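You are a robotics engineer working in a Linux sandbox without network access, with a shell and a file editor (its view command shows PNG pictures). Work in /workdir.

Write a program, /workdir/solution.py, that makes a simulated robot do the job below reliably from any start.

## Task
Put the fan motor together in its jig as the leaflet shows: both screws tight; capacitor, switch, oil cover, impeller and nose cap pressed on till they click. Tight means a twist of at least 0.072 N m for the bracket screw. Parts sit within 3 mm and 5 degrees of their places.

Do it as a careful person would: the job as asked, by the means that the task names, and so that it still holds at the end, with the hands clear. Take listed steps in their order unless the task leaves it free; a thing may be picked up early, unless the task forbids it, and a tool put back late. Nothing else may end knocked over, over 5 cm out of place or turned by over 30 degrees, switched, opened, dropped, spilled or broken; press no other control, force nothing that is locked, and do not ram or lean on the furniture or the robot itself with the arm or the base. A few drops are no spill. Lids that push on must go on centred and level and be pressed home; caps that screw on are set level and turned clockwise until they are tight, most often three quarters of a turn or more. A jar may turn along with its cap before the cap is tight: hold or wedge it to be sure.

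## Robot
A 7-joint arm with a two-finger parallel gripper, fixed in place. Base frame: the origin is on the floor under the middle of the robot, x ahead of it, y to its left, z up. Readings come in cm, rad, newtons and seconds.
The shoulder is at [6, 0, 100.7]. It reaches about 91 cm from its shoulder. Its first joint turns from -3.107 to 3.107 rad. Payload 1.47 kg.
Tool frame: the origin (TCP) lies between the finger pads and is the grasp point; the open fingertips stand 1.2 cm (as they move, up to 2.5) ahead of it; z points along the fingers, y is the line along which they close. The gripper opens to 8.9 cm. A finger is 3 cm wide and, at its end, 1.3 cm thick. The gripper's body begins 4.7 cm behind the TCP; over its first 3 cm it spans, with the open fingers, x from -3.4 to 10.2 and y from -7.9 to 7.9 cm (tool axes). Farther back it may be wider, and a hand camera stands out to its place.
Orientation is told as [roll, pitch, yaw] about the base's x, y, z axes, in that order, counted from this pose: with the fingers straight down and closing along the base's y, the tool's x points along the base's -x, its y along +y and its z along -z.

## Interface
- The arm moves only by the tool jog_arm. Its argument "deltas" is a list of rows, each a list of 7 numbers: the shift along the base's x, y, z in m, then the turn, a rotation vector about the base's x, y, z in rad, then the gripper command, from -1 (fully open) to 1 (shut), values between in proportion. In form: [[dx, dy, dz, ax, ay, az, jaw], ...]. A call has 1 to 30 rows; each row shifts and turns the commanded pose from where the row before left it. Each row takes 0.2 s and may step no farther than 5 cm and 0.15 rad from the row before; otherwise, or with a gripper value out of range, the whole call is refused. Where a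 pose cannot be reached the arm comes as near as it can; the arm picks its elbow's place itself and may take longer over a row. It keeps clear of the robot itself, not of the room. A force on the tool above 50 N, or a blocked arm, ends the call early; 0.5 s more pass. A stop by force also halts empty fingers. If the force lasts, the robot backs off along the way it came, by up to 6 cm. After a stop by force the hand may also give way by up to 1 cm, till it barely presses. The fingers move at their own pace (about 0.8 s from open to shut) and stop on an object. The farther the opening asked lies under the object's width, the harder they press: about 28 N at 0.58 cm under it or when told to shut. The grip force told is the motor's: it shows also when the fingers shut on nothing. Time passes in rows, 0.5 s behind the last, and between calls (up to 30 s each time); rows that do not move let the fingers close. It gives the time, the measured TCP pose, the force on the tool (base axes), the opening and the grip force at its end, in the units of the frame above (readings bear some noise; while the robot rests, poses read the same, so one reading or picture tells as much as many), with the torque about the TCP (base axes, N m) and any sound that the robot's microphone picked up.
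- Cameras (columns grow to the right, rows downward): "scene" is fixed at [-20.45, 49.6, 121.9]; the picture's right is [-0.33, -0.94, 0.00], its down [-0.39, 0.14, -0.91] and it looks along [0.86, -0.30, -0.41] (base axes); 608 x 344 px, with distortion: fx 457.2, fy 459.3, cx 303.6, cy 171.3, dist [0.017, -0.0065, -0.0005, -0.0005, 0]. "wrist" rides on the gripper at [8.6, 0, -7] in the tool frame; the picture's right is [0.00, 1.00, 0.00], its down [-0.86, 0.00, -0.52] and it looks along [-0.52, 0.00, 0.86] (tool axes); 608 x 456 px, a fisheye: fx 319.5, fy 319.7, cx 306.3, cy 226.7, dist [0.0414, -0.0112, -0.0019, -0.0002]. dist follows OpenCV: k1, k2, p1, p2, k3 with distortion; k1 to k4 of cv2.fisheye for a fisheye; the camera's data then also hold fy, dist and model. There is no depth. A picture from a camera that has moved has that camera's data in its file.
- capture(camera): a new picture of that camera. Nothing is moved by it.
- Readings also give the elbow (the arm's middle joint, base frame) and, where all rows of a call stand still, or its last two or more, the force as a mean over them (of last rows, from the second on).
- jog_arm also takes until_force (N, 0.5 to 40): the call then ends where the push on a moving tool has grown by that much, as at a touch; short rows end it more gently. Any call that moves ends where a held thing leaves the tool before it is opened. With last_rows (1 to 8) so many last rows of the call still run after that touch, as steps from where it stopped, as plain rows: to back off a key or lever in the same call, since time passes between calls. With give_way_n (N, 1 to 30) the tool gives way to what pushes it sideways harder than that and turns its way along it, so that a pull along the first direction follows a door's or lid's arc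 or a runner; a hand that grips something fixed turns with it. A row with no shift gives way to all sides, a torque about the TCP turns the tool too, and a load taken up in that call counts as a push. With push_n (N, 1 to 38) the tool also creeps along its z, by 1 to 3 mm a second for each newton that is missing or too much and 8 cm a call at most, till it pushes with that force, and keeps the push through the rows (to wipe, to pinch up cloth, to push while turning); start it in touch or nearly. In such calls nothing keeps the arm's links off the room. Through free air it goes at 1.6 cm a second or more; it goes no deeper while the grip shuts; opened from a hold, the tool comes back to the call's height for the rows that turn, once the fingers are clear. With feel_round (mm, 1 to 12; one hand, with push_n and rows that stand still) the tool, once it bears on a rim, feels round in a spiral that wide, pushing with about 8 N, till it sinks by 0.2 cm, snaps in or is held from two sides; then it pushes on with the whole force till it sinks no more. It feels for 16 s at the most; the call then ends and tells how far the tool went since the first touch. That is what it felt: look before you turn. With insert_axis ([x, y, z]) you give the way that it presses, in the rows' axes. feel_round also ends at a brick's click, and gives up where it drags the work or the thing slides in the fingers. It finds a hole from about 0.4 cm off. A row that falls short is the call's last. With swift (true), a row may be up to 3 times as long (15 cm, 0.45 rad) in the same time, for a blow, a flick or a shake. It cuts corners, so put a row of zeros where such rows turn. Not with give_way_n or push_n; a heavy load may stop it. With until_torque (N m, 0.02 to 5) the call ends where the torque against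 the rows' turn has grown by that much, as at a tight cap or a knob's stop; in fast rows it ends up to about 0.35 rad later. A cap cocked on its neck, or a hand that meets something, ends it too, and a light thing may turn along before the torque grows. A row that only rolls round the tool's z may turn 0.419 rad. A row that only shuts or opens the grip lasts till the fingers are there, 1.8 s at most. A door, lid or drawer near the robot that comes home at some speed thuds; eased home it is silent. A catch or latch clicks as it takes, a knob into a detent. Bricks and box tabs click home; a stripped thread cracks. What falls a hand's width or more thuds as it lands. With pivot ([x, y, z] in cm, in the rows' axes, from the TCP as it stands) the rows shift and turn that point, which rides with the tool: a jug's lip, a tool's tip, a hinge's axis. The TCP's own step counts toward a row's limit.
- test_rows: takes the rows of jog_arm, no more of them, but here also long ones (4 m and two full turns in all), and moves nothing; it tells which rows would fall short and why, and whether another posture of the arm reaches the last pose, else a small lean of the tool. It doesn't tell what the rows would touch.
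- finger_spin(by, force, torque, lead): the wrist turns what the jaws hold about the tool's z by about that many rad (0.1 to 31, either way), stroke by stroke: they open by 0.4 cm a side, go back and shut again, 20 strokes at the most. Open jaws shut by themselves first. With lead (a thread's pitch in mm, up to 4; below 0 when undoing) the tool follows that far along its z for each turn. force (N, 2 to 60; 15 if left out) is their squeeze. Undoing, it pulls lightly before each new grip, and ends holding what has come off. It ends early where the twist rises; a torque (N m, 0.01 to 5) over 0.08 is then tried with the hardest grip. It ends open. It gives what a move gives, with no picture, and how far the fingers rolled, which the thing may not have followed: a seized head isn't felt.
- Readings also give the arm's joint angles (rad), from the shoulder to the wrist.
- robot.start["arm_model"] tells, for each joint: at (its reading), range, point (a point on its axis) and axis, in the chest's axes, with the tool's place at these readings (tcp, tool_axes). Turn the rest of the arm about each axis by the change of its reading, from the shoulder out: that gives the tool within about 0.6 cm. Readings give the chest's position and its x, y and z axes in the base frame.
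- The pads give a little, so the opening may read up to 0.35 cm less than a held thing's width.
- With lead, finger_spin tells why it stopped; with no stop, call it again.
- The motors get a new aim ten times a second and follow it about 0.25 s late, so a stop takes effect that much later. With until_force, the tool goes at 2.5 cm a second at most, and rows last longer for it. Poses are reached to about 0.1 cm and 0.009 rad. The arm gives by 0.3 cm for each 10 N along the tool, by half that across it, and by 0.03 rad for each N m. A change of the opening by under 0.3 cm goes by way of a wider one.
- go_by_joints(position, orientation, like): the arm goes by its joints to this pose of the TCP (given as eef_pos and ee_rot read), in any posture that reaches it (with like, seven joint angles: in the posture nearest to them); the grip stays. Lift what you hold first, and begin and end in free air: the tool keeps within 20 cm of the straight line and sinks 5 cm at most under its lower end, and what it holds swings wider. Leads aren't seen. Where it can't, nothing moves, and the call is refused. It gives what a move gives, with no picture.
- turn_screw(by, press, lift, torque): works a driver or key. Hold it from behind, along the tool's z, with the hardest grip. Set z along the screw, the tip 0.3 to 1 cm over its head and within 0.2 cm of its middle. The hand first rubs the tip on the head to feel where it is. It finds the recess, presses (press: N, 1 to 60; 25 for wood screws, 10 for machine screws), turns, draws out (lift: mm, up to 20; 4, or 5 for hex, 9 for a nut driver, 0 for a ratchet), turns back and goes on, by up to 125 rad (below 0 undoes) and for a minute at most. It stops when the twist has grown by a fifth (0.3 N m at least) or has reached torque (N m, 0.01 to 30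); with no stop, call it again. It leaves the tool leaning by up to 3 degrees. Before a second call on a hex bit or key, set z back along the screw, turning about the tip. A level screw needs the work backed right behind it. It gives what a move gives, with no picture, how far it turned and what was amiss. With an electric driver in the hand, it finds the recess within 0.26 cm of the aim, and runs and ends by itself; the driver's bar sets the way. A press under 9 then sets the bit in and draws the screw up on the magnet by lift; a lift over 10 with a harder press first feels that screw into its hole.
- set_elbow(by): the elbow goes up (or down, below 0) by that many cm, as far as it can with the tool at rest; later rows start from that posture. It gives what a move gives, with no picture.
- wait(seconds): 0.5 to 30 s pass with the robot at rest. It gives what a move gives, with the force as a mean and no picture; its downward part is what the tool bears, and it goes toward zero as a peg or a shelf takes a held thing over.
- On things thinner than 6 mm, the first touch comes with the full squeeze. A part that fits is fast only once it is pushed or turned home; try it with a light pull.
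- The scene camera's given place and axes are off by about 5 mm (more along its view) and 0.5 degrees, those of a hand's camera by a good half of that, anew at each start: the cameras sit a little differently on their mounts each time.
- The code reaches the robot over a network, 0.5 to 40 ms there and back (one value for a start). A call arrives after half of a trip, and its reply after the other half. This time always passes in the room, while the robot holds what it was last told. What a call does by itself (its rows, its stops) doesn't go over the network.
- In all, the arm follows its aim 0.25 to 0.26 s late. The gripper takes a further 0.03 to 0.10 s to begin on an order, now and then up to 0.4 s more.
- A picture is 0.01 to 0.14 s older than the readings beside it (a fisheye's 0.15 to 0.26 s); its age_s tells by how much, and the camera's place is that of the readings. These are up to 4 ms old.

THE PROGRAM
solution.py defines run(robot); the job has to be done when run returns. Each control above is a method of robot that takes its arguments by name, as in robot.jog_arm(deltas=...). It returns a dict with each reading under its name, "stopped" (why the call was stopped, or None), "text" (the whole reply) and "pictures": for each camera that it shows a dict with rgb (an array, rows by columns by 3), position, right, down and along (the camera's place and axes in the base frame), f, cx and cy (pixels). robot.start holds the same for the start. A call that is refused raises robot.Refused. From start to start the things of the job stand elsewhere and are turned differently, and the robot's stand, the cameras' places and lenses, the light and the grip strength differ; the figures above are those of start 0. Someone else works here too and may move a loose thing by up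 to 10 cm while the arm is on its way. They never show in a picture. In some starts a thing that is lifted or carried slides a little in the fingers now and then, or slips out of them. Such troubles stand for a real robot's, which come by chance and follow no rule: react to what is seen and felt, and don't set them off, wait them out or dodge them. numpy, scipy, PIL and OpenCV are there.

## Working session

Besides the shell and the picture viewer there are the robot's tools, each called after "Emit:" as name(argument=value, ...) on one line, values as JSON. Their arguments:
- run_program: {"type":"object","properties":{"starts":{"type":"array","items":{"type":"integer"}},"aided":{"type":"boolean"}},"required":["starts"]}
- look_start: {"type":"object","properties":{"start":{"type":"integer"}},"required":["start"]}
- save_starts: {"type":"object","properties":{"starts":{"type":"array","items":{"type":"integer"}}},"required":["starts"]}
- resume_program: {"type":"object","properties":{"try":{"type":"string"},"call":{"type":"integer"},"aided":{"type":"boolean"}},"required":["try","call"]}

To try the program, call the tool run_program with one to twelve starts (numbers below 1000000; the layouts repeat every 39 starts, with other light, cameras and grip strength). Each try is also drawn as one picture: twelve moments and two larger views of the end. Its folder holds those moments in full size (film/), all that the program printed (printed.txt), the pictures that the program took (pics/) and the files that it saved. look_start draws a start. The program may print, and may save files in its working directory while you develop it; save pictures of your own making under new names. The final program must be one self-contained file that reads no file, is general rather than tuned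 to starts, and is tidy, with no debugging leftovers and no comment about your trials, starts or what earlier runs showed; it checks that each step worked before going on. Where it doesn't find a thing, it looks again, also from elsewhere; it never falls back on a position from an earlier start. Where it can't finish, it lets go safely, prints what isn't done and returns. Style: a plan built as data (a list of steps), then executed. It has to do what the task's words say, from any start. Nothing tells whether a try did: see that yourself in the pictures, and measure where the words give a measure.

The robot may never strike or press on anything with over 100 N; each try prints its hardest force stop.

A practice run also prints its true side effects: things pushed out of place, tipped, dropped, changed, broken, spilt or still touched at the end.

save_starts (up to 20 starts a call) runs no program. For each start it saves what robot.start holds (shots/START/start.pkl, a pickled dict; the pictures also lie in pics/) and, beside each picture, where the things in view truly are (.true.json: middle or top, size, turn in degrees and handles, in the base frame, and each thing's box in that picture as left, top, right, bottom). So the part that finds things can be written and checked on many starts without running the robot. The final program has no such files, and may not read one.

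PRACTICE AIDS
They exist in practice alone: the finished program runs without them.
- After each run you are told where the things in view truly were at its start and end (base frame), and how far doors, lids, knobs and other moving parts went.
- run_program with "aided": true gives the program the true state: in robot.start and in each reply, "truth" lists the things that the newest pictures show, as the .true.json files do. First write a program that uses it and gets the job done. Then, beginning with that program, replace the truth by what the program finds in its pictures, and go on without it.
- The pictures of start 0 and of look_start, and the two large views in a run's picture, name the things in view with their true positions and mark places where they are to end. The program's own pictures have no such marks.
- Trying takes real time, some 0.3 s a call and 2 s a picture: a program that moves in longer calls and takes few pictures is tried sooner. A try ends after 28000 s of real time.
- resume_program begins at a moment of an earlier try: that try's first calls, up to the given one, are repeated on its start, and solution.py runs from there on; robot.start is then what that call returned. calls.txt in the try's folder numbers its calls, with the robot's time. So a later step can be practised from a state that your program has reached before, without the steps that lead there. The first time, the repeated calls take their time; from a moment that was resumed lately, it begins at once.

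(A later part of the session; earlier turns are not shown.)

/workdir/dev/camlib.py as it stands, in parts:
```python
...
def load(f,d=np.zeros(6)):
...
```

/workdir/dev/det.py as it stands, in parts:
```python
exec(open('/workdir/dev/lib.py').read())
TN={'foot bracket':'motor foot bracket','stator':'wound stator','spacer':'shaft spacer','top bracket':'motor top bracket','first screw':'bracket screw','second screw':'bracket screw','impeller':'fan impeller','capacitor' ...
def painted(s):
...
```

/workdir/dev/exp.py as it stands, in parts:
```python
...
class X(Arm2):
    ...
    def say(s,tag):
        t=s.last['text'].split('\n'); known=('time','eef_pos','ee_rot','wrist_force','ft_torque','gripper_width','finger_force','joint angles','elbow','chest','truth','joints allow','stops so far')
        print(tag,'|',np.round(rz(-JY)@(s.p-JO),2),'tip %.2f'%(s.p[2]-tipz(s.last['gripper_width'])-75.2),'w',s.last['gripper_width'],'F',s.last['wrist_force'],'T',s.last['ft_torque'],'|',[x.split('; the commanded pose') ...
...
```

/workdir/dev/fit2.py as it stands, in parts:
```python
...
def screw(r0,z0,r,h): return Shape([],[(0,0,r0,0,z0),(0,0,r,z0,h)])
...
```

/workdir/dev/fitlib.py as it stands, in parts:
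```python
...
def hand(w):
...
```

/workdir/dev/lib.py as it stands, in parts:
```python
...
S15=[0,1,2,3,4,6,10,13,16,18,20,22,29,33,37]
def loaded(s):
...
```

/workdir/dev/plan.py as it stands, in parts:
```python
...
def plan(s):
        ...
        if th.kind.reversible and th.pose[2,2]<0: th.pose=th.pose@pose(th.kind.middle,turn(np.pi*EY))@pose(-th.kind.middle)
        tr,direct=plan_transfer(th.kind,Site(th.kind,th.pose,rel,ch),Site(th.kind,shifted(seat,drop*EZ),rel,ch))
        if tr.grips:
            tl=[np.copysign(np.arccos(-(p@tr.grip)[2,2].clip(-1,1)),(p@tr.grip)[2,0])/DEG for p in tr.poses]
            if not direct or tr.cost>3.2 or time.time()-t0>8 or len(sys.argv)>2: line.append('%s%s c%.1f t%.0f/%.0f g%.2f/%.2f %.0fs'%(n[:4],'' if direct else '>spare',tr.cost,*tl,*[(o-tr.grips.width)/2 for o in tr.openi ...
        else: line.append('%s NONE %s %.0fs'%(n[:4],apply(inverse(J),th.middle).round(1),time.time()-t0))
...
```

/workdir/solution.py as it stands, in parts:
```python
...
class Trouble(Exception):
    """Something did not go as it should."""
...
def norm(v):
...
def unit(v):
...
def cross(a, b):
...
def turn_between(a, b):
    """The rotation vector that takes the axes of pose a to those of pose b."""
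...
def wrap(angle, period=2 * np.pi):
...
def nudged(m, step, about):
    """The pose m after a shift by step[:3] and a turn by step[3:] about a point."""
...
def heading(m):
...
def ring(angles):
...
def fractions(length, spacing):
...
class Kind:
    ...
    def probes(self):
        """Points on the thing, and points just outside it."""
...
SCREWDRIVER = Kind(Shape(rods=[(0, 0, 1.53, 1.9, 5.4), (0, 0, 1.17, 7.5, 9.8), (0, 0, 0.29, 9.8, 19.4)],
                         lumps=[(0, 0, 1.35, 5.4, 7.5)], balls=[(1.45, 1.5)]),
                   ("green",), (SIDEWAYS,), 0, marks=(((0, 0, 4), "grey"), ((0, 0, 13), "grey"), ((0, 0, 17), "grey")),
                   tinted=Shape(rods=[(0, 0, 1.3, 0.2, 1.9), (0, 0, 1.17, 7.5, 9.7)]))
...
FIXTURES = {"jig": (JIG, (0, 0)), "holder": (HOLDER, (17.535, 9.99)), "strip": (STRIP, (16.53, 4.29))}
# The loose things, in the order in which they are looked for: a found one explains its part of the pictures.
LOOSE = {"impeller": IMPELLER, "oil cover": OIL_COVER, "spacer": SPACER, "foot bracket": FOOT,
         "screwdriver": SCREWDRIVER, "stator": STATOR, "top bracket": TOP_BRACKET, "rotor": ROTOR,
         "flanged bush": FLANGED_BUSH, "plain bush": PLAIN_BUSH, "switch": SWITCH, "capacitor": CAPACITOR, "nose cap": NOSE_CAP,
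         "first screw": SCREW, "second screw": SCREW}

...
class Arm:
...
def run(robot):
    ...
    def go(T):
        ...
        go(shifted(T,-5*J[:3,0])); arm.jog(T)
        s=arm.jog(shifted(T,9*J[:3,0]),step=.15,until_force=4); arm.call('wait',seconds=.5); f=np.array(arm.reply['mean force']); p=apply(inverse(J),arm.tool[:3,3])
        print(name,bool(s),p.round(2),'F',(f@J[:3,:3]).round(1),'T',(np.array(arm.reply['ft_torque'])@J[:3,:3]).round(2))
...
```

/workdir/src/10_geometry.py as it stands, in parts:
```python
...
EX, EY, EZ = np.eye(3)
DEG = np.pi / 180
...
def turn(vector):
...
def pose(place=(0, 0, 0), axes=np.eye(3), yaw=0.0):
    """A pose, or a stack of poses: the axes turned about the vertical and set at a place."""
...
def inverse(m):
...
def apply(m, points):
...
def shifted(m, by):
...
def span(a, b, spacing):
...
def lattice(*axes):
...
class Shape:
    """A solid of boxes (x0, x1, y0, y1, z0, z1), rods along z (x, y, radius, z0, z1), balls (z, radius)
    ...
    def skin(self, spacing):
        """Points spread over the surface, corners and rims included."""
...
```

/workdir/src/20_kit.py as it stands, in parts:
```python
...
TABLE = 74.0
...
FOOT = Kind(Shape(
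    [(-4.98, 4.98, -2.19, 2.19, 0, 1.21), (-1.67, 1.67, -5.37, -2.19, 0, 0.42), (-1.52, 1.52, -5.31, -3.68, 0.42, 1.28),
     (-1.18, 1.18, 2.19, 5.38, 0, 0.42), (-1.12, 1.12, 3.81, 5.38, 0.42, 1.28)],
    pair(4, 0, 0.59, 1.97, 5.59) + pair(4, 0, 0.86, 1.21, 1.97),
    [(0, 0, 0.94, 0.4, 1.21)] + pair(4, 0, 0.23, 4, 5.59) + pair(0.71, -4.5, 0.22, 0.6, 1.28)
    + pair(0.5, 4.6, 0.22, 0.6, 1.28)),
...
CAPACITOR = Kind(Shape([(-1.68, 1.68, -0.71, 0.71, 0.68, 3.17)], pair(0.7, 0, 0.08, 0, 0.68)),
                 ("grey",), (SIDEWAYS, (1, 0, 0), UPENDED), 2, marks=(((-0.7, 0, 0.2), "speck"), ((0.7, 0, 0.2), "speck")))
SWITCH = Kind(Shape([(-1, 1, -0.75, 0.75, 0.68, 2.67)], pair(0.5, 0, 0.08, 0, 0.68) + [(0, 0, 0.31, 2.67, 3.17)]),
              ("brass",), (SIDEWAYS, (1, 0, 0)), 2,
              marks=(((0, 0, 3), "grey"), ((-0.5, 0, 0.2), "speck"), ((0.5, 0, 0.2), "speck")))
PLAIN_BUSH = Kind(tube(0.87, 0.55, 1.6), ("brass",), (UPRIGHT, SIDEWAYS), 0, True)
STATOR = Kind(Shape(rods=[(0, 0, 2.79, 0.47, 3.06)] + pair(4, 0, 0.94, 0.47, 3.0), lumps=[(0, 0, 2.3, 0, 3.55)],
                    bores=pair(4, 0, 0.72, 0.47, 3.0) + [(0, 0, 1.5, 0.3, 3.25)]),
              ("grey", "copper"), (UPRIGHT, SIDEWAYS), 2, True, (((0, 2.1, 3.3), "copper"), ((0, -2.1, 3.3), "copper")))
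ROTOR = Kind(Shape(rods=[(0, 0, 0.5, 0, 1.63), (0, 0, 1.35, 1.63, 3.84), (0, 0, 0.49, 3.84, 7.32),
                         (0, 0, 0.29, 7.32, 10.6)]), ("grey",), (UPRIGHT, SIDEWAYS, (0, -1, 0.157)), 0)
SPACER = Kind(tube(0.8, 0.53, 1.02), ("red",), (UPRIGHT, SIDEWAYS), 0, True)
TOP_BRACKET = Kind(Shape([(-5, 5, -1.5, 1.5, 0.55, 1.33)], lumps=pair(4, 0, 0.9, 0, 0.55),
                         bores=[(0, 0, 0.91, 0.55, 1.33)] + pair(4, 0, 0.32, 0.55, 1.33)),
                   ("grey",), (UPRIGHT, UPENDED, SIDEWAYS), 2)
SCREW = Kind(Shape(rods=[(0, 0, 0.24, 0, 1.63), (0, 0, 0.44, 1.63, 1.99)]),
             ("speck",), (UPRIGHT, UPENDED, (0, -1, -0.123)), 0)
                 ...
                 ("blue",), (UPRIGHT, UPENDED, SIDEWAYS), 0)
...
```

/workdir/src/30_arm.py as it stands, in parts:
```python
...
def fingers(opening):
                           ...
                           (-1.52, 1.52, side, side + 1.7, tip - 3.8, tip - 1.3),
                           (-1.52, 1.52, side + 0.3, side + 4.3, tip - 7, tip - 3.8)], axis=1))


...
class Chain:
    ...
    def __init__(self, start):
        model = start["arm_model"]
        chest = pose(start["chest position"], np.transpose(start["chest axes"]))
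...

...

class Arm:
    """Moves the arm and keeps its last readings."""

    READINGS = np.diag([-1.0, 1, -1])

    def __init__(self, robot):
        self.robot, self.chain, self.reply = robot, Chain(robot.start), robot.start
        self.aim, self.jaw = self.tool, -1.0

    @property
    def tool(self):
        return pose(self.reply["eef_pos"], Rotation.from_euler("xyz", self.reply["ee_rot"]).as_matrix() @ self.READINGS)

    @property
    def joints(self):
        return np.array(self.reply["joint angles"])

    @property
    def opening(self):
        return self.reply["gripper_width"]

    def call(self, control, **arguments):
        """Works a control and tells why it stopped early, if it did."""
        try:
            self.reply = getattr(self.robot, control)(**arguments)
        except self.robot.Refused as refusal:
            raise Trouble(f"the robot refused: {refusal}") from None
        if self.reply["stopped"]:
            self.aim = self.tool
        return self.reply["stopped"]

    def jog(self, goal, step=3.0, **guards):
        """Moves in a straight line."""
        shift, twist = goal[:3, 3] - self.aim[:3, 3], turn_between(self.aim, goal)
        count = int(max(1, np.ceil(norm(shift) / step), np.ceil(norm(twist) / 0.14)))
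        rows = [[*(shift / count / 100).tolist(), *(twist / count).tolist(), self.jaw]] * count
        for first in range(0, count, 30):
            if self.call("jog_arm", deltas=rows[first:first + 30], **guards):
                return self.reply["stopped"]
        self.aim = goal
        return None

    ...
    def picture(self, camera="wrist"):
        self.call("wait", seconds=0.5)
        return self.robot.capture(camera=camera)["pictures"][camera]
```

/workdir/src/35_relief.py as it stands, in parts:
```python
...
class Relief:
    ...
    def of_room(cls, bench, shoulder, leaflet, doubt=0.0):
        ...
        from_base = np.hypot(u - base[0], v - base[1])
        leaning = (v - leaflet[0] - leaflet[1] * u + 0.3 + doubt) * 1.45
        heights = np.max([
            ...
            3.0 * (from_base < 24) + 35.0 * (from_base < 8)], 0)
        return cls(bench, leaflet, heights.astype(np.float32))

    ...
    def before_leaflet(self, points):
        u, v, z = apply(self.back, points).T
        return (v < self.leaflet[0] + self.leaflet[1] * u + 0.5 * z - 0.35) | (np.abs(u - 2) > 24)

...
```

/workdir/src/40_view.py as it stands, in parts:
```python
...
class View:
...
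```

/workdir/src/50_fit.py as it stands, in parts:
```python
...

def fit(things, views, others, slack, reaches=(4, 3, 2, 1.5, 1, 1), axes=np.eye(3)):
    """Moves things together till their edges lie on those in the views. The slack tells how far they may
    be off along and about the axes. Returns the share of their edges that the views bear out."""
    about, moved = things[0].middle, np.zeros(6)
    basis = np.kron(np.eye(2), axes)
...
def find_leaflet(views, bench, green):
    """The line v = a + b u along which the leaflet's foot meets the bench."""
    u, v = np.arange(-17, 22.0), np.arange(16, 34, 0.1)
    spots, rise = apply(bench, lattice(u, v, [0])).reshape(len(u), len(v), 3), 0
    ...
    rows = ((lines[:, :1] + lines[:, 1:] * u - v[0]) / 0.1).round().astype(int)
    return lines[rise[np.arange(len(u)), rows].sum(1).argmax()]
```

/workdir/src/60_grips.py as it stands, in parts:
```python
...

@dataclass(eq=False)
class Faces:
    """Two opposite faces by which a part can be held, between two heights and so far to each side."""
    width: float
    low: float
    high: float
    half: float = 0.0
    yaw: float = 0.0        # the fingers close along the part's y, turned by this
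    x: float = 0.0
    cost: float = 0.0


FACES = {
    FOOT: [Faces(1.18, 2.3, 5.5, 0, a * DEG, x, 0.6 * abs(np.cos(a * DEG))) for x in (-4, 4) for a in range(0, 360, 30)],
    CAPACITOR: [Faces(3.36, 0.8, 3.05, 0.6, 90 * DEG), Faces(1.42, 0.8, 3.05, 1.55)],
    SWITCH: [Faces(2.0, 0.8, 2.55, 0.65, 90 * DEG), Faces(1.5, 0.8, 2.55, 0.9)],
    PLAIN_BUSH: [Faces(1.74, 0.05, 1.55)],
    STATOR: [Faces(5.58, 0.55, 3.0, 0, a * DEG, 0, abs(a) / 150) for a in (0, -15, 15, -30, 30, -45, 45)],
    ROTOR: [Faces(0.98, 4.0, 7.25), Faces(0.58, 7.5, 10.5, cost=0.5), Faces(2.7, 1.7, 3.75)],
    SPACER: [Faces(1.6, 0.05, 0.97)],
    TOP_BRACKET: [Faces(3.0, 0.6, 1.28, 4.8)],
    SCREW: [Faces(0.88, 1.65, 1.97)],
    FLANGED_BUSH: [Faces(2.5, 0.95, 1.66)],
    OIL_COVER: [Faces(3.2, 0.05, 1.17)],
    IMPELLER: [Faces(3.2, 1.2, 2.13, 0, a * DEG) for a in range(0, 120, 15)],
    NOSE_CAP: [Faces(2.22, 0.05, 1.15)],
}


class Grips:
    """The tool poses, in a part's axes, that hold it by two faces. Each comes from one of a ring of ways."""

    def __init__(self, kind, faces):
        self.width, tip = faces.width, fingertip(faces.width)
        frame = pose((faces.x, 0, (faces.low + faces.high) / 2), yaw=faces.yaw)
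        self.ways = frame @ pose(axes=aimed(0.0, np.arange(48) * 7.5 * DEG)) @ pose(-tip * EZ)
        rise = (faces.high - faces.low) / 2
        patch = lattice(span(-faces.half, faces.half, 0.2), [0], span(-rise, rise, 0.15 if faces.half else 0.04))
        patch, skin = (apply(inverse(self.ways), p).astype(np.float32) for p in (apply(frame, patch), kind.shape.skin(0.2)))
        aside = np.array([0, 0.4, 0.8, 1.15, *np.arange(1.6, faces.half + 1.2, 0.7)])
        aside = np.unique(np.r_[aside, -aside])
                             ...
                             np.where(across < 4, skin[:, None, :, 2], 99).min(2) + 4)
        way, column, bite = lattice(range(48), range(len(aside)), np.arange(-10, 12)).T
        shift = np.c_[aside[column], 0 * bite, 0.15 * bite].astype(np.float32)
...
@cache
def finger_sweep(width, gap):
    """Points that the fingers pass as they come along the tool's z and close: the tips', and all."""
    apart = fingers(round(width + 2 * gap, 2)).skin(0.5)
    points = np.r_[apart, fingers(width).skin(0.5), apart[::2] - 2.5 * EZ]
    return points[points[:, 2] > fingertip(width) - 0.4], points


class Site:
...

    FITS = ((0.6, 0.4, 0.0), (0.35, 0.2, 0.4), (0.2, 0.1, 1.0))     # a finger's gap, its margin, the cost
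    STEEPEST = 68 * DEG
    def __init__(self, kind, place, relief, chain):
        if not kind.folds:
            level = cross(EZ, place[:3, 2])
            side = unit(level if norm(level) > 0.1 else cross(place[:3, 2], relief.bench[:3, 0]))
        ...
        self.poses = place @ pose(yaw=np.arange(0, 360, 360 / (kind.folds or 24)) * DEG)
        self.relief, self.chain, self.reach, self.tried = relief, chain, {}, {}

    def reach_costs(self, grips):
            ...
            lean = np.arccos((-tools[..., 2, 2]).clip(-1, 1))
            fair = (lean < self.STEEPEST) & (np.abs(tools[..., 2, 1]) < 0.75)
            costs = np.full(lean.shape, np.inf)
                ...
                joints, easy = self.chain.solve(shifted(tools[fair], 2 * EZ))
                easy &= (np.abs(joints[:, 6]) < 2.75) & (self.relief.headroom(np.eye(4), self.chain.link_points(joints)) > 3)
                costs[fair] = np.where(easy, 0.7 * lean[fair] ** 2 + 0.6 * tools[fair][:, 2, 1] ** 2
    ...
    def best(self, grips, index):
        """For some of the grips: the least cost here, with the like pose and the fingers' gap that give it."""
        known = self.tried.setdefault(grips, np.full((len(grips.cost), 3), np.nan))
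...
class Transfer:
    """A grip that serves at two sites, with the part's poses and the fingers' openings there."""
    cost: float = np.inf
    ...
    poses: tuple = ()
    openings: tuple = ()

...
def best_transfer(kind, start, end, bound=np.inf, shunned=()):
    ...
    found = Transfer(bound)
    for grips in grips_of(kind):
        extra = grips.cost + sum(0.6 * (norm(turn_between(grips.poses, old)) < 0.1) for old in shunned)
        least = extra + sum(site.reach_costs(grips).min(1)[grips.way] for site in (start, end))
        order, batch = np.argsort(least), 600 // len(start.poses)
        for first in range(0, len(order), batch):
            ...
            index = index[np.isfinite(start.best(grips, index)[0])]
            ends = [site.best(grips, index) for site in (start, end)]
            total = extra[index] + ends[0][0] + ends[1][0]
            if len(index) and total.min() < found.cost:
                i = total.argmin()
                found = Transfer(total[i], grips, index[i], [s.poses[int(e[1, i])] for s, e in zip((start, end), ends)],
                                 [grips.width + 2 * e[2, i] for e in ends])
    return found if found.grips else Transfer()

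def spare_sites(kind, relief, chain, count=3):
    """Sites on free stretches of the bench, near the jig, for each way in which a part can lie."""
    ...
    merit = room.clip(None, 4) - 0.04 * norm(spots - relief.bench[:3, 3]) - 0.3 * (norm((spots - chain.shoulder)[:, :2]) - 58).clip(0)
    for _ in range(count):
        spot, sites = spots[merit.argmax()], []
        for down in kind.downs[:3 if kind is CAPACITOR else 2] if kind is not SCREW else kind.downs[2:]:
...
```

```bash
cd /workdir
python - <<'EOF'
p='src/30_arm.py'; s=open(p).read()
s=s.replace("(-1.52, 1.52, side + 0.3, side + 4.3, tip - 7, tip - 3.8)], axis=1))","(-1.52, 1.52, side + 0.3, min(side + 4.3, 4.9 + 0.68 * side), tip - 7, tip - 3.8)], axis=1))")
a=s.index('PALM = '); b=s.index('JOINT = ')
s=s[:a]+'''PALM = Shape([(-3.5, 3.5, -6.3, 6.3, -15, -4.6), (3.5, 11.1, -2.8, 2.8, -14, -6.5), (-6, -3.5, -2, 2, -13.5, -9.8)],
             [(0, 0, 4.3, -28, -15)])
'''+s[b:]
open(p,'w').write(s)
p='src/35_relief.py'; s=open(p).read()
a=s.index('        leaning = '); b=s.index('        return cls(')
s=s[:a]+'''
        def block(height, u0, u1, v0, v1):
            return height * ((u > u0 - doubt) & (u < u1 + doubt) & (v > v0 - doubt) & (v < v1 + doubt))

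        foot, slope, middle = leaflet
        heights = np.max([
            block(200, 34.5, 99, -99, 99), block(200, 30.35, 99, -99, -4.9),
            ((v - foot - slope * u + 0.1 + doubt) * 1.45).clip(0, 27) * block(1, middle - 21.5, middle + 21.5, 0, 99),
            ((v - 23.5 + doubt) * 1.45).clip(0, 27) * block(1, -99, -35, 0, 99),
            block(1.4, -99, -29.7, 7.8, 18.7), block(4.5, -99, -30.6, 10.4, 17.2), block(8, -99, -38, 7.8, 18.7),
            block(2.2, -99, -34.1, -9, 2.2), 3 * (from_base < 20), 35 * (from_base < 8)], 0)
'''+s[b:]
s=s.replace("(np.abs(u - 2) > 24)","(np.abs(u - self.leaflet[2]) > 22)")
open(p,'w').write(s)
p='src/50_fit.py'; s=open(p).read()
s=s.replace('''"""The line v = a + b u along which the leaflet's foot meets the bench."""''','''"""The line v = a + b u along which the leaflet's foot meets the bench, and the u of its middle."""''')
s=s.replace("u, v = np.arange(-17, 22.0), np.arange(16, 34, 0.1)","u, v = np.arange(-28, 28.1, 0.5), np.arange(15, 35, 0.1)")
s=s.replace('''    return lines[rise[np.arange(len(u)), rows].sum(1).argmax()]''','''    along = rise[np.arange(len(u)), rows]
    best = along.sum(1).argmax()
    under = np.convolve((along[best] / np.median(along[best])).clip(0, 1), np.ones(85), "valid")
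    return (*lines[best], u[42 + under.argmax()])''')
open(p,'w').write(s)

p='src/60_grips.py'; s=open(p).read()
a=s.index('@dataclass(eq=False)\nclass Faces'); b=s.index('        patch, skin = (apply')
s=s[:a]+'''@dataclass(eq=False)
class Faces:
    """Two opposite faces by which a part can be held. They lie along the y of a frame, a width apart,
    and reach so far along its x and its z."""
    frame: np.ndarray
    width: float
    reach: tuple
    cost: float = 0.0


def sides(width, low, high, half=0.0, yaw=0, x=0.0, cost=0.0):
    return Faces(pose((x, 0, (low + high) / 2), yaw=yaw * DEG), width, (half, (high - low) / 2), cost)


def ends(height, reach, cost=1.0):
    return Faces(pose(EZ * height / 2, turn(90 * DEG * EX)), height, reach, cost)


FACES = {
    FOOT: [sides(1.18, 2.3, 5.5, 0, yaw, x, 0.6 * abs(np.cos(yaw * DEG))) for x in (-4, 4) for yaw in range(0, 360, 30)],
    CAPACITOR: [sides(3.36, 0.8, 3.05, 0.6, 90), sides(1.42, 0.8, 3.05, 1.55), ends(3.17, (0.7, 0))],
    SWITCH: [sides(2.0, 0.8, 2.55, 0.65, 90), sides(1.5, 0.8, 2.55, 0.9), ends(3.17, (0.5, 0))],
    PLAIN_BUSH: [sides(1.74, 0.05, 1.55), ends(1.6, (0.6, 0.6))],
    STATOR: [sides(5.58, 0.55, 3.0, 0, yaw, cost=abs(yaw) / 150) for yaw in range(-45, 46, 15)],
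    ROTOR: [sides(0.98, 4.0, 7.25), sides(0.58, 7.5, 10.5, cost=0.5), sides(2.7, 1.7, 3.75)],
    SPACER: [sides(1.6, 0.05, 0.97), ends(1.02, (0.55, 0.55))],
    TOP_BRACKET: [sides(3.0, 0.6, 1.28, 4.8)],
    SCREW: [sides(0.88, 1.65, 1.97), ends(1.99, (0.15, 0.15))],
    FLANGED_BUSH: [sides(2.5, 0.95, 1.66), ends(1.71, (0.6, 0.6))],
    OIL_COVER: [sides(3.2, 0.05, 1.17), ends(1.22, (1.1, 1.1))],
    IMPELLER: [sides(3.2, 1.2, 2.13, 0, yaw) for yaw in range(0, 120, 15)],
    NOSE_CAP: [sides(2.22, 0.05, 1.15)],
}


class Grips:
    """The tool poses, in a part's axes, that hold it by two faces. Each comes from one of a ring of ways."""

    def __init__(self, kind, faces):
        self.width, tip, frame, (half, rise) = faces.width, fingertip(faces.width), faces.frame, faces.reach
        self.endwise = abs(frame[2, 1]) > 0.5
        count = 1 if self.endwise and not kind.folds else 48
        self.ways = frame @ pose(axes=aimed(0.0, np.arange(count) * 7.5 * DEG)) @ pose(-tip * EZ)
        patch = lattice(*[span(-r, r, 0.15 if min(half, rise) > 0.2 else 0.04) for r in (half, 0, rise)])
'''+s[b:]
s=s.replace("aside = np.array([0, 0.4, 0.8, 1.15, *np.arange(1.6, faces.half + 1.2, 0.7)])","aside = np.array([0, 0.4, 0.8, 1.05, 1.28, *np.arange(1.7, max(half, rise) + 1.2, 0.6)])")
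s=s.replace("lattice(range(48), range","lattice(range(count), range")
s=s.replace('''@cache
def finger_sweep(width, gap):
    """Points that the fingers pass as they come along the tool's z and close: the tips', and all."""
    apart = fingers(round(width + 2 * gap, 2)).skin(0.5)
    points = np.r_[apart, fingers(width).skin(0.5), apart[::2] - 2.5 * EZ]
    return points[points[:, 2] > fingertip(width) - 0.4], points
''','''@dataclass(frozen=True)
class Fit:
    """How the open hand fits round a part: each finger's gap, the margin kept, and how far the hand
    stands off the part's middle, so that one finger draws the part in."""
    gap: float
    margin: float
    cost: float
    aside: float = 0.0

    def opening(self, width):
        return round(min(WIDE_OPEN, width + 2 * (self.gap + abs(self.aside))), 2)

    @cache
    def swept(self, width):
        """Points that the hand passes as it comes along the tool's z and closes: tips, palm and fingers."""
        apart = fingers(self.opening(width)).skin(0.5)
        points = np.r_[apart, fingers(width).skin(0.5), apart[::2] - 2.5 * EZ]
        if self.aside:
            points = np.r_[points, fingers(round(width + self.gap + abs(self.aside), 2)).skin(0.5)]
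        tips = points[points[:, 2] > fingertip(self.opening(width)) - 0.2]
        return [p + self.aside * EY for p in (tips, PALM.skin(1.3), points)]


FITS = [Fit(0.2, 0.1, 1.0), Fit(0.35, 0.2, 0.4), Fit(0.6, 0.4, 0.0)]
DRAWING_FITS = [Fit(0.3, 0.1, 1.2 + 0.4 * abs(aside), aside) for aside in (-1.5, 1.5, -0.8, 0.8)]
''')
a=s.index('    FITS = (('); b=s.index('        if not kind.folds:\n            level')
s=s[:a]+'''    def __init__(self, kind, place, relief, chain, fits=FITS):
'''+s[b:]
s=s.replace("self.relief, self.chain, self.reach, self.tried = relief, chain, {}, {}","self.kind, self.relief, self.chain, self.fits, self.reach, self.tried = kind, relief, chain, fits, {}, {}")
s=s.replace("fair = (lean < self.STEEPEST) & (np.abs(tools[..., 2, 1]) < 0.75)","""steepest = 98 if self.poses[0, 2, 3] > TABLE + 5 else 68
            fair = (lean < steepest * DEG) & (np.abs(tools[..., 2, 1]) < 0.75) & (tools[..., 2, 0] > -0.8)""")
s=s.replace("self.chain.link_points(joints)) > 3)","self.chain.link_points(joints)) > 0.5)")
a=s.index('        """For some of the grips'); b=s.index('@dataclass\nclass Transfer')
s=s[:a]+'''        """For some of the grips: the least cost here, with the like pose and the fit that give it."""
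        known = self.tried.setdefault(grips, np.full((len(grips.cost), 3), np.nan))
        new = index[np.isnan(known[index, 0])]
        reach = self.reach_costs(grips)[grips.way[new]]
        costs, fits = np.full(reach.shape, np.inf), np.zeros(reach.shape)
        wanted = np.isfinite(reach)
        for number, fit in enumerate(self.fits):
            rows, columns = np.nonzero(wanted & (costs > reach + fit.cost))
            tools = self.poses[columns] @ grips.poses[new[rows]]
            tips, palm, swept = fit.swept(grips.width)
            for points, margin, above in ((tips, fit.margin, 0.1), (palm, 2 * fit.margin, 0.3), (swept, fit.margin, 0.1)):
                free = self.relief.headroom(tools, points, margin) > above
                rows, columns, tools = rows[free], columns[free], tools[free]
            if fit.aside:
                drawn = shifted(self.poses[columns], fit.aside * tools[:, :3, 1])
                free = (self.relief.headroom(drawn, self.kind.shape.skin(0.5)) > -0.1) & (np.abs(tools[:, 2, 1]) < 0.05)
                rows, columns = rows[free], columns[free]
            costs[rows, columns], fits[rows, columns] = reach[rows, columns] + fit.cost, number
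            if fit is FITS[0] or fit is FITS[1]:
                loose = np.isfinite(costs)
                wanted = np.isfinite(reach) if self.fits[number + 1].aside else loose
            elif not fit.aside:
                wanted = np.isfinite(reach)
        which = costs.argmin(1)
        known[new] = np.c_[costs.min(1), which, fits[np.arange(len(new)), which]]
        return known[index].T


'''+s[b:]
s=s.replace('''            if fit is FITS[0] or fit is FITS[1]:
                loose = np.isfinite(costs)
                wanted = np.isfinite(reach) if self.fits[number + 1].aside else loose
            elif not fit.aside:
                wanted = np.isfinite(reach)
''','').replace('''        wanted = np.isfinite(reach)
        for number, fit in enumerate(self.fits):
            rows, columns = np.nonzero(wanted & (costs > reach + fit.cost))
''','''        for number, fit in enumerate(self.fits):
            roomier = 0 < number < len(FITS)
            rows, columns = np.nonzero(np.isfinite(costs) if roomier else np.isfinite(reach) & np.isinf(costs))
''').replace("for aside in (-1.5, 1.5, -0.8, 0.8)]","for aside in (-0.8, 0.8, -1.5, 1.5)]")
s=s.replace("with the part's poses and the fingers' openings there","with the part's poses and the hand's fits there").replace("    openings: tuple = ()","    fits: tuple = ()")
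s=s.replace("[grips.width + 2 * e[2, i] for e in ends])","[s.fits[int(e[2, i])] for s, e in zip((start, end), both)])").replace("for s, e in zip((start, end), ends)]","for s, e in zip((start, end), both)]").replace("            ends = [site.best","            both = [site.best").replace("ends[0][0] + ends[1][0]","both[0][0] + both[1][0]")
s=s.replace("    for grips in grips_of(kind):\n        extra","    for grips in grips_of(kind):\n        if grips.cost.min() > found.cost:\n            continue\n        extra")
open(p,'w').write(s)
p='dev/plan.py'; s=open(p).read()
s=s.replace("Site(th.kind,th.pose,rel,ch),Site","Site(th.kind,th.pose,rel,ch,FITS+DRAWING_FITS),Site").replace("*[(o-tr.grips.width)/2 for o in tr.openings]","tr.fits[0].gap+10*tr.fits[0].aside+100*tr.grips.endwise,tr.fits[1].gap").replace("if not direct or tr.cost>3.2 or time.time()-t0>8","if (not direct and n not in('switch','capacitor')) or tr.cost>2.5+direct or time.time()-t0>15")
open(p,'w').write(s)
EOF
cat > tmp/t2.py <<'EOF'
exec(open('/workdir/dev/lib.py').read())
for s in S15:
    views,fp,out=loaded(s); J=fp[0]; l=find_leaflet(views,J,bench_green(views,J)); t=[t for D in out for t in D['truth'] if t['name']=='leaflet'][0]
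    print(s,np.round(l,2),round(apply(inverse(J),t['centre'])[0]+9.6*l[1],1),end=' | '); pickle.dump((l,None),open(f'/workdir/tmp/leaf{s}.pkl','wb'))
EOF
python tmp/t2.py; echo; dev/par.sh dev/plan.py 0 1 2 3 4 6 10 13 16 18 20 22 29 33 37
```

```text
0 [25.4  0.   0. ] 0.1 | 1 [26.2  -0.01  1.  ] 0.9 | 2 [26.    0.04 -7.  ] -8.2 | 3 [24.7  -0.01  2.  ] 2.0 | 4 [25.3   0.01  3.  ] 3.2 | 6 [25.3   0.04  0.5 ] 0.4 | 10 [26.1   0.03 -0.5 ] -0.3 | 13 [25.4  0.   0. ] 0.1 | 16 [25.5   0.01 -1.  ] -0.8 | 18 [25.4  0.   0. ] 0.1 | 20 [25.3   0.03 -1.  ] -1.1 | 22 [25.4  0.   0. ] 0.0 | 29 [26.   -0.02  0.5 ] 0.6 | 33 [25.5  -0.03 -2.5 ] -2.4 | 37 [25.4  0.   0. ] 0.1 | 
0 56s swit NONE [25.   3.7  0.7] 12s
1 62s roto>spare c0.7 t7/8 g0.60/0.60 9s
3 51s swit c3.8 t45/-45 g15.30/0.60 1s
2 75s firs NONE [-0.8  5.2  2.5] 10s | seco NONE [25.6 18.4  0.4] 14s
4 57s roto>spare c0.7 t1/-15 g0.60/0.60 6s | seco NONE [-5.  25.3  0.9] 8s
6 57s firs c3.7 t7/90 g0.60/0.60 1s | seco NONE [21.  19.4  0.6] 12s
10 61s seco NONE [ 7.6 -4.6  0.4] 18s
13 48s 
18 46s 
16 57s roto>spare c0.8 t13/8 g0.60/0.60 11s
20 50s top  NONE [-21.2  17.6   0.8] 5s
22 47s 
29 48s 
33 51s 
37 51s 
```

```bash
cd /workdir; sed -i 's/np.arange(-28, 28.1, 0.5)/np.arange(-33, 30.1, 0.5)/; s/np.arange(15, 35, 0.1)/np.arange(14, 36, 0.1)/' src/50_fit.py
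python - <<'EOF'
p='src/30_arm.py'; s=open(p).read()
a=s.index('class Arm:')
s=s[:a]+'''class Arm:
    """Moves the arm and keeps its last readings."""

    READINGS = np.diag([-1.0, 1, -1])

    def __init__(self, robot):
        self.robot, self.chain, self.reply = robot, Chain(robot.start), robot.start
        self.aim, self.jaw, self.clicks = self.tool, -1.0, 0

    @property
    def tool(self):
        return pose(self.reply["eef_pos"], Rotation.from_euler("xyz", self.reply["ee_rot"]).as_matrix() @ self.READINGS)

    @property
    def joints(self):
        return np.array(self.reply["joint angles"])

    @property
    def opening(self):
        return self.reply["gripper_width"]

    def call(self, control, **arguments):
        """Works a control. Tells whether it ended at the force or the torque that was asked."""
        try:
            self.reply = getattr(self.robot, control)(**arguments)
        except self.robot.Refused as refusal:
            raise Trouble(f"the robot refused: {refusal}") from None
        self.clicks += any(line.startswith("heard") and ("snap" in line or "click" in line)
                           for line in self.reply["text"].splitlines())
        stopped = self.reply["stopped"]
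        if stopped:
            self.aim = self.tool
            if "asked" not in stopped:
                raise Trouble(stopped)
        return bool(stopped)

    def jog(self, goal, step=3.0, twist_step=0.14, **guards):
        """Moves in a straight line. Tells whether a guard ended the move."""
        shift, twist = goal[:3, 3] - self.aim[:3, 3], turn_between(self.aim, goal)
        count = int(max(1, np.ceil(norm(shift) / step), np.ceil(norm(twist) / twist_step)))
        rows = [[*(shift / count / 100).tolist(), *(twist / count).tolist(), self.jaw]] * count
        for first in range(0, count, 30):
            if self.call("jog_arm", deltas=rows[first:first + 30], **guards):
                return True
        self.aim = goal
        return False

    def trim(self, goal, tolerance=0.04, tries=3):
        """Takes out what the arm misses a pose by."""
        for _ in range(tries):
            miss = goal[:3, 3] - self.tool[:3, 3]
            if np.abs(miss).max() < tolerance or norm(miss) > 0.5:
                break
            self.jog(shifted(self.aim, miss))
        self.aim = goal

    def swing(self, goal, joints):
        """Moves by the joints."""
        angles = Rotation.from_matrix(goal[:3, :3] @ self.READINGS).as_euler("xyz")
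        self.call("go_by_joints", position=goal[:3, 3].tolist(), orientation=angles.tolist(), like=joints.tolist())
        self.aim = goal

    def grip(self, opening):
        """Opens the fingers so far; at zero they squeeze."""
        self.jaw = float(np.clip(1 - (opening + 0.05) / 4.45, -1, 1)) if opening else 1.0
        self.call("jog_arm", deltas=[[0.0] * 6 + [self.jaw]])

    def force(self):
        self.call("wait", seconds=0.6)
        return np.array(self.reply["mean force"])

    def picture(self, camera="wrist"):
        self.call("wait", seconds=0.5)
        return self.robot.capture(camera=camera)["pictures"][camera]
'''
open(p,'w').write(s)
p='src/50_fit.py'; s=open(p).read()
s=s.replace('reaches=(4, 3, 2, 1.5, 1, 1), axes=np.eye(3)):','reaches=(4, 3, 2, 1.5, 1, 1), axes=np.eye(3), about=None):')
s=s.replace("about, moved = things[0].middle, np.zeros(6)","about, moved = things[0].middle if about is None else about, np.zeros(6)")
open(p,'w').write(s)
EOF
cat > src/70_cell.py <<'EOF'


# ---------------------------------------------------------------- looking and getting about

# Views of the whole bench: the spot in the jig's axes, the distance, and the hand's bearing and tilt in degrees.
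SURVEY = [((u, v), 28, 90, 20) for u, v in ((-21, -2), (-7, -2), (7, -2), (21, -2), (21, 15), (7, 15), (-7, 15), (-21, 15))]
SURVEY += [((3, 3), 25, 180, 0), ((14, 5), 25, 0, 10), ((3, 3), 25, 90, 50)]
WHOLE_BENCH = (-33, 32.5, -14, 28)
SURE = 0.3


class Cell:
    """What is known of the bench and of the things on it."""

    def __init__(self, robot):
        self.arm, self.chance = Arm(robot), np.random.default_rng(0)
        self.mount, self.green, self.room = np.eye(4), None, None
        self.things, self.fitted, self.reliefs = {}, [], {}
        self.held, self.hold = None, None       # the thing in the hand, and its pose in the tool's axes

    @property
    def bench(self):
        return self.room.bench

    @property
    def loose(self):
        return [t for t in self.things.values() if t.name in LOOSE and t not in self.fitted and t is not self.held]

    def others(self, *without):
        return [t for t in self.things.values() if t not in without and t is not self.held]

    def relief(self, *without):
        """The heights of all that is known, but for some things and the one in the hand."""
        things = self.others(*without)
        key = id(self.room), b"".join(thing.pose.tobytes() for thing in things)
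        if key not in self.reliefs:
            self.reliefs = {**dict(list(self.reliefs.items())[-3:]), key: self.room.adding(things)}
        return self.reliefs[key]

    # ---- getting about

    def clear(self, tools, joints, margin=1.2, high=True):
        """Which of the arm's poses keep a margin from everything? Kept high, an empty hand also
        clears whatever may have been moved into its way."""
        points, relief = hand_points(round(self.arm.opening, 1))[::2], self.relief()
        if self.held:
            points = np.r_[points, apply(self.hold, self.held.kind.shape.skin(0.5))]
        free = relief.headroom(tools, points, margin) > margin
        free &= relief.headroom(np.eye(4), self.arm.chain.link_points(joints)) > 0.3
        if high and not self.held:
            tallest = max([apply(t.pose, t.kind.shape.skin(0.5))[:, 2].max() for t in self.loose] + [TABLE])
            floor = tallest + 0.7 if "rotor" in self.things else TABLE + 12
            free &= apply(tools, points[::4])[..., 2].min(1) > floor
        return free

    def lifts(self, tool, joints):
        """Free poses that a straight move from a pose reaches, upward and inward: (cost, pose, joints)."""
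        rise, pull = lattice([0, 1.5, 3.5, 6, 9, 13, 18, 24], [0, 2.5, 7]).T
        inward = unit((apply(self.bench, (-2, -12, 0)) - tool[:3, 3]) * (1, 1, 0))
        ways = np.outer(rise, EZ) + np.outer(pull, inward)
        tools = shifted(tool, ways)
        angles, easy = self.arm.chain.solve(tools, joints)
        easy &= (np.abs(angles - joints).max(1) < 1.2) & self.clear(tools, angles)
        for i in np.flatnonzero(easy & (pull > 0)):
            between = fractions(norm(ways[i]), 0.7)[:, None]
            easy[i] = self.clear(shifted(tool, between * ways[i]), joints + between * (angles[i] - joints), 0.1, False).all()
        return [(rise[i] + 1.5 * pull[i], tools[i], angles[i]) for i in np.flatnonzero(easy)]

    def swing_is_clear(self, start, end):
        joints = np.linspace(start, end, 3 + int(np.abs(end - start).max() / 0.04))
        tools = self.arm.chain.forward(joints)[0]
        places = tools[:, :3, 3]
        return (places[:, 2].min() > places[[0, -1], 2].min() - 4
                and norm(places - np.linspace(places[0], places[-1], len(places))).max() < 17
                and self.clear(tools[::4], joints[::4]).all() and self.clear(tools, joints).all())

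    def route(self, start, goal):
        """The lowest way between two poses of the arm: where it leaves the one, and comes down to the other."""
        ways = sorted(product(self.lifts(*start), self.lifts(*goal)), key=lambda way: way[0][0] + way[1][0])
        return next(((up, down) for up, down in ways[:150] if self.swing_is_clear(up[2], down[2])), None)

    def travel(self, goal):
        """Goes to a pose, over all that stands between."""
        arm = self.arm
        (joints,), (easy,) = arm.chain.solve(goal[None])
        if not easy:
            raise Trouble("a pose is out of reach")
        here, there = (arm.aim, arm.joints), (goal, joints)
        legs = [self.route(here, there)]
        for u, v, z in ((-2, -6, 22), (-8, -12, 30)):
            if None in legs:
                hub = self.bench @ pose((u, v, z), aimed(90 * DEG, 0.0))
                hub = hub, arm.chain.solve(hub[None])[0][0]
                legs = [self.route(here, hub), self.route(hub, there)]
        if None in legs:
            raise Trouble("there is no free way to a pose")
        for (rise, up, _), (_, down, angles) in legs:
            if rise:
                arm.jog(up)
            arm.swing(down, angles)
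        if norm(goal[:3, 3] - arm.aim[:3, 3]) > 0.01 and arm.jog(goal, 0.5, until_force=6):
            raise Trouble("the hand met something on its way down")

    # ---- looking

    def view(self):
        view = View(self.arm.picture(), self.arm.tool, self.arm.opening, self.mount)
        if self.green is not None:
            view.paint(self.bench, self.green, self.room.leaflet)
        return view

    def look_at(self, point, distance, manner=None, unlike=(), without=()):
        """A view of a point: in a manner (bearing, tilt), or else aslant and unlike some other views."""
        bearing, tilt, further = lattice(np.arange(24) * 15 * DEG, np.arange(-25, 66, 15) * DEG, [1, 1.15, 1.35, 1.6]).T
        axes = aimed(bearing + heading(self.bench), tilt)
        rays = axes @ LENS[:3, :3] @ unit([0, -0.2, 1])
        tools = pose(point - rays * (distance * further)[:, None] - axes @ LENS[:3, 3], axes)
        if manner:
            costs = np.abs(wrap(bearing - manner[0] * DEG)) + 2 * np.abs(tilt - manner[1] * DEG)
        else:
            sight = point + 0.3 * EZ - rays[:, None] * np.arange(0.6, 14, 0.3)[:, None]
            costs = 1.5 * np.abs(np.arccos(-rays[:, 2]) - 30 * DEG) + 0.3 * np.abs(tilt)
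            costs += 2 * (self.relief(*without).headroom(np.eye(4), sight, 0.3) < 0)
            costs += sum(5 * (rays @ unit(point - view.eye) - 0.72).clip(0) for view in unlike)
        joints, easy = self.arm.chain.solve(tools)
        costs += 3 * (further - 1) + 0.08 * np.abs(joints - self.arm.joints).max(1)
        order = np.argsort(costs)
        order = order[(easy & (np.abs(joints[:, 6]) < 2.7))[order]]
        for i in order[self.clear(tools[order], joints[order], 1.6)][:5]:
            if self.route((self.arm.aim, self.arm.joints), (tools[i], joints[i])) or i != order[0]:
                self.travel(tools[i])
                return self.view()
        raise Trouble("a spot cannot be looked at")

    def look_round(self, point, distance, count=2, without=()):
        views = []
        for _ in range(count):
            views.append(self.look_at(point, distance, unlike=views, without=without))
        return views

    def survey(self, turned=0):
        return [self.look_at(apply(self.bench, (*spot, 0)), distance, (bearing + turned, tilt))
                for spot, distance, bearing, tilt in SURVEY]

    def learn_bench(self):
        """Finds the bench, its fixtures and the leaflet, and the hand camera's true place. Returns the views."""
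        shoulder, leaflet = self.arm.chain.shoulder, (25, 0, 0)
        bench, _ = find_bench([View(self.arm.picture("scene"))], np.zeros(2), 85, 1.0, np.arange(0, 360, 3) * DEG)
        self.room, views = Relief.of_room(bench, shoulder, leaflet, doubt=1), []
        for half, looks in ((8, lambda: [self.look_at(apply(self.bench, (2, 0, 0)), 36, (90, 20))]), (2, self.survey)):
            views += looks()
            yaws = heading(bench) + np.arange(-6, 7) * half * 0.2 * DEG
            bench, match = find_bench(views, bench[:2, 3], half, 0.4, yaws)
            if match < 1:
                raise Trouble("the jig is not to be seen")
            self.room = Relief.of_room(bench, shoulder, leaflet, doubt=1.5)
        fixtures = [Thing(name, kind, bench @ pose((*place, 0))) for name, (kind, place) in FIXTURES.items()]
        for fixture in fixtures:
            fit([fixture], views, fixtures, (1, 1, 0, 0, 0, 0.1), (8, 6, 6, 4, 4, 3))
        self.mount = calibrate(fixtures, views, fixtures, self.mount, (4, 3, 3, 2, 2, 1.5, 1, 1))
        self.things, bench = {fixture.name: fixture for fixture in fixtures}, fixtures[0].pose
        self.green = bench_green(views, bench)
        self.room = Relief.of_room(bench, shoulder, find_leaflet(views, bench, self.green))
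        for view in views:
            view.paint(bench, self.green, self.room.leaflet)
        return views

    # ---- finding

    def ground(self, thing=None):
        """What loose things may rest on."""
        firm = [t for t in self.others(thing) if t.name in FIXTURES or t.kind is SCREWDRIVER or t in self.fitted]
        return Relief(self.bench, self.room.leaflet).adding(firm)

    def area_round(self, point, radius):
        u, v, _ = apply(inverse(self.bench), point)
        return u - radius, u + radius, v - radius, v + radius

    def candidates(self, name, views, area):
        """Where a thing may be: the best fit at each of several places, the best first."""
        old, places = self.things.get(name), []
        for score, thing in find(name, LOOSE[name], views, self.others(old), self.ground(old), area, self.chance):
            if all(norm(thing.middle - other.middle) > 1.5 for _, other in places):
                places.append((score, thing))
        return places

    def take_stock(self, views):
        """Finds the loose things: first those that are plain to see, then the rest by a closer look."""
        for name in LOOSE:
            found = self.candidates(name, views, WHOLE_BENCH)
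            best, rival = [*(score for score, _ in found), 0, 0][:2]
            if best > (0.36 if LOOSE[name] is SCREW else min(SURE, max(0.13, 2 * rival))):
                self.things[name] = found[0][1]
        for name in LOOSE:
            if name not in self.things:
                self.search(name, views, WHOLE_BENCH)

    def examine(self, thing):
        """Looks closely where a thing is thought to be, and fits it anew. Tells whether it is there."""
        known = self.things.get(thing.name)
        views = self.look_round(thing.middle, 17 + 0.6 * thing.kind.size, without=[known])
        same = Thing(thing.name, thing.kind, thing.pose)
        found = [(1.03 * settle(same, views, self.others(known), self.ground(known)), same)]
        found += self.candidates(thing.name, views, self.area_round(thing.middle, thing.kind.size + 2.5))
        score, best = max(found, key=lambda entry: entry[0])
        if score < (0.5 if thing.kind is SCREWDRIVER else 0.8) * SURE:
            return False
        self.things.setdefault(thing.name, thing).pose = best.pose
        self.seen = views
        return True

    def search(self, name, views, area):
        """Examines the places in an area where a thing may be, till it is found."""
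        return any(self.examine(thing) for _, thing in self.candidates(name, views, area)[:4])

    def locate(self, name):
        """Makes sure of where a thing is; if it has gone, looks round its place, then all over the bench."""
        thing = self.things.get(name)
        if thing and (self.examine(thing) or self.search(name, self.look_round(thing.middle * (1, 1, 0) + TABLE * EZ, 28, 3),
                                                         self.area_round(thing.middle, 16))):
            return thing
        for turned in (-45, 45):
            if self.search(name, self.survey(turned), WHOLE_BENCH):
                return self.things[name]
        raise Trouble(f"the {name} is not to be found")

    def gone(self, thing, views):
        """Do the views show that a thing is not where it was?"""
        spots = apply(thing.pose, thing.kind.probes[0])
        views = [view for view in best_views(thing, views) if norm(view.eye - thing.middle) < 36
                 and len(view.unhidden(spots, self.others(thing))) > 0.5 * len(spots)]
        return bool(views) and colour_match(thing, views, self.others(thing)) < 0.13
EOF
cat > src/80_work.py <<'EOF'


# ---------------------------------------------------------------- handling parts

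@dataclass(frozen=True)
class Step:
    """Puts a part on the motor. Its place is told from another part's axis and from the jig's plate."""
    part: str
    on: str
    place: tuple
    depth: float                # how far above its place it first meets the motor
    drop: float = 0.0           # how far above its place it is let go
    shaft: float = None         # down to this height it follows the rotor's shaft, however that leans
    finish: str = None          # "click" or "tighten"
    straddle: float = 0.0       # the fingers' opening for pressing it


PLATE = TABLE + 1.2
SCREW_TRAVEL = 0.5
PECKS = np.concatenate([np.zeros((2, 3))] + [radius * ring(np.arange(count) * step * DEG) for radius, count, step in
                                             ((0.06, 3, 120), (0.11, 6, 60), (0.18, 8, 135), (0.26, 9, 160))])


class Hands:
    """Takes parts, carries them and sets them down."""

    def __init__(self, cell):
        self.cell, self.arm, self.transfer = cell, cell.arm, None

    def site(self, kind, place, without, fits=FITS):
        if kind.reversible and place[2, 2] < -0.5:
            place = place @ pose(kind.middle, turn(np.pi * EY)) @ pose(-kind.middle)
        return Site(kind, place, self.cell.relief(*without), self.arm.chain, fits)

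    def pick(self, thing, transfer):
        """Takes a thing as a transfer tells, after a last look from just above it."""
        cell, arm, fit_, width = self.cell, self.arm, transfer.fits[0], transfer.grips.width
        thing.pose, grip = transfer.poses[0], transfer.grip @ pose(fit_.aside * EY)
        arm.grip(fit_.opening(width))
        cell.travel(thing.pose @ grip @ pose(-2.5 * EZ))
        view, before = cell.view(), thing.pose
        fit([thing], [view], cell.others(thing), (0.15, 0.15, 0, 0, 0, 0.08), (4, 3, 2, 1.5, 1.5))
        if cell.gone(thing, [view]) or norm(apply(before, thing.kind.middle) - thing.middle) > 0.35:
            raise Trouble(f"the {thing.name} has moved")
        goal = thing.pose @ grip
        if arm.jog(goal, 0.15, until_force=4) and norm(arm.tool[:3, 3] - goal[:3, 3]) > 0.15:
            raise Trouble(f"the fingers met something beside the {thing.name}")
        arm.trim(goal, 0.06, 2)
        hold = inverse(arm.tool) @ thing.pose
        hold[1, 3] = inverse(transfer.grip)[1, 3]
        arm.grip(0)
        if not width - 0.45 - 0.7 * transfer.grips.endwise < arm.opening < width + 0.2 or arm.opening < 0.12:
            raise Trouble(f"the fingers did not close on the {thing.name}")
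        cell.held, cell.hold, self.transfer = thing, hold, transfer
        if arm.jog(shifted(arm.aim, 2.5 * EZ), 0.3, until_force=12):
            raise Trouble(f"the {thing.name} is stuck")
        self.check_hold()

    def check_hold(self):
        """Looks how the part sits in the fingers."""
        cell, view = self.cell, self.cell.view()
        thing, tool, trials = cell.held, self.arm.tool, []
        pinch = apply(tool, EZ * (fingertip(self.arm.opening) - 0.5))
        across = unit(tool[:3, 1] * (1, 1, 0))
        axes = np.c_[cross(across, EZ), across, EZ]
        for slide, twist in [(None, 0)] + list(product((0, 0.3, 0.7), (0, -0.25, 0.25))):
            start = nudged(tool @ cell.hold, np.r_[-EZ * (slide or 0), twist * tool[:3, 1]], pinch)
            trial = Thing(thing.name, thing.kind, start)
            slack = (0.06, 0.06, 0.03, 0, 0, 0.02) if slide is None else (0.1, 0.06, 0.4, 0.01, 0.2, 0.03)
            share = fit([trial], [view], cell.others(), slack, (5, 4, 3, 2, 1.5, 1.5), axes, pinch)
            trials.append((share * (1.15 if slide is None else 1), trial))
        share, trial = max(trials, key=lambda entry: entry[0])
        if share < 0.2 or self.arm.opening < 0.12:
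            raise Trouble(f"the {thing.name} does not sit in the fingers as it should")
        cell.hold = inverse(tool) @ trial.pose

    def height_over(self, place):
        return (self.arm.tool @ self.cell.hold)[2, 3] - place[2, 3]

    def let_go(self, opening):
        """Opens the fingers and draws them back."""
        cell, arm = self.cell, self.arm
        cell.held.pose, cell.held = arm.tool @ cell.hold, None
        arm.grip(opening)
        arm.jog(arm.aim @ pose(-2.5 * EZ), 0.5)

    def set_down(self, place, opening):
        """Sets the held part on the bench."""
        cell, arm = self.cell, self.arm
        cell.travel(shifted(place, 2 * EZ) @ inverse(cell.hold))
        self.check_hold()
        arm.jog(shifted(place, 0.5 * EZ) @ inverse(cell.hold), 0.3, until_force=4)
        if not arm.jog(shifted(arm.aim, -1.2 * EZ), 0.06, until_force=2.5):
            raise Trouble(f"the {cell.held.name} did not meet the bench")
        self.let_go(opening)

    def set_aside(self):
        """Sets the held part down on a free stretch of the bench, in whichever way the grip allows."""
        cell, grips, index = self.cell, self.transfer.grips, np.array([self.transfer.index])
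        for sites in spare_sites(cell.held.kind, cell.relief(), self.arm.chain):
            cost, which, fit_, site = min(((*site.best(grips, index)[:, 0], site) for site in sites),
                                          key=lambda entry: entry[0], default=(np.inf, 0, 0, None))
            if cost < np.inf:
                return self.set_down(site.poses[int(which)], FITS[int(fit_)].opening(grips.width))
        raise Trouble(f"there is no place to put the {cell.held.name} down")

    def lower(self, path, step):
        """Lowers the held part along a path of its poses, feeling round wherever it bears too early."""
        cell, arm, end = self.cell, self.arm, path[-1]
        tools = [place @ inverse(cell.hold) for place in path]
        if not step.drop:
            tools.append(shifted(tools[-1], -0.45 * EZ))
        heights = [tool[2, 3] for tool in tools][::-1]
        offset, centre, lowest, pecks = 0 * EZ, 0 * EZ, np.inf, 0
        arm.jog(tools[0], 0.3, until_force=4)
        arm.trim(tools[0])
        while pecks < len(PECKS):
            ahead = [tool for tool in tools if tool[2, 3] < arm.aim[2, 3] - 0.02]
            touched = any(arm.jog(shifted(tool, offset), 0.08, until_force=3) for tool in ahead)
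            height = self.height_over(end)
            if not touched or height < 0.17:
                return height
            if height < lowest - 0.25:
                centre, lowest, pecks = offset, height, 0
            offset, pecks, z = centre + PECKS[pecks], pecks + 1, arm.tool[2, 3] + 0.18
            again = pose([np.interp(z, heights, [tool[i, 3] for tool in tools][::-1]) for i in (0, 1)] + [z], tools[0][:3, :3])
            arm.jog(shifted(arm.aim, 0.18 * EZ))
            arm.jog(shifted(again, offset))
            arm.trim(shifted(again, offset), 0.035, 1)
        raise Trouble(f"the {step.part} does not go in")

    def upright_pose(self, point, opening, without, bearings):
        """A pose for the upright hand with its fingertips at a point, with the most room round it."""
        tools = pose(point + EZ * fingertip(opening), aimed(np.array(bearings), 0.0))
        joints, easy = self.arm.chain.solve(tools)
        room = sum(self.cell.relief(*without).headroom(tools, hand_points(opening), margin) > -0.05 for margin in (0, 0.3, 0.8))
        merit = np.where(easy & (np.abs(joints[:, 6]) < 2.1), room - 0.1 * np.abs(joints[:, 6]), -9)
        if merit.max() < 0.5:
            raise Trouble("the hand has no room over the motor")
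        return tools[merit.argmax()]

    def press(self, thing, step, seat):
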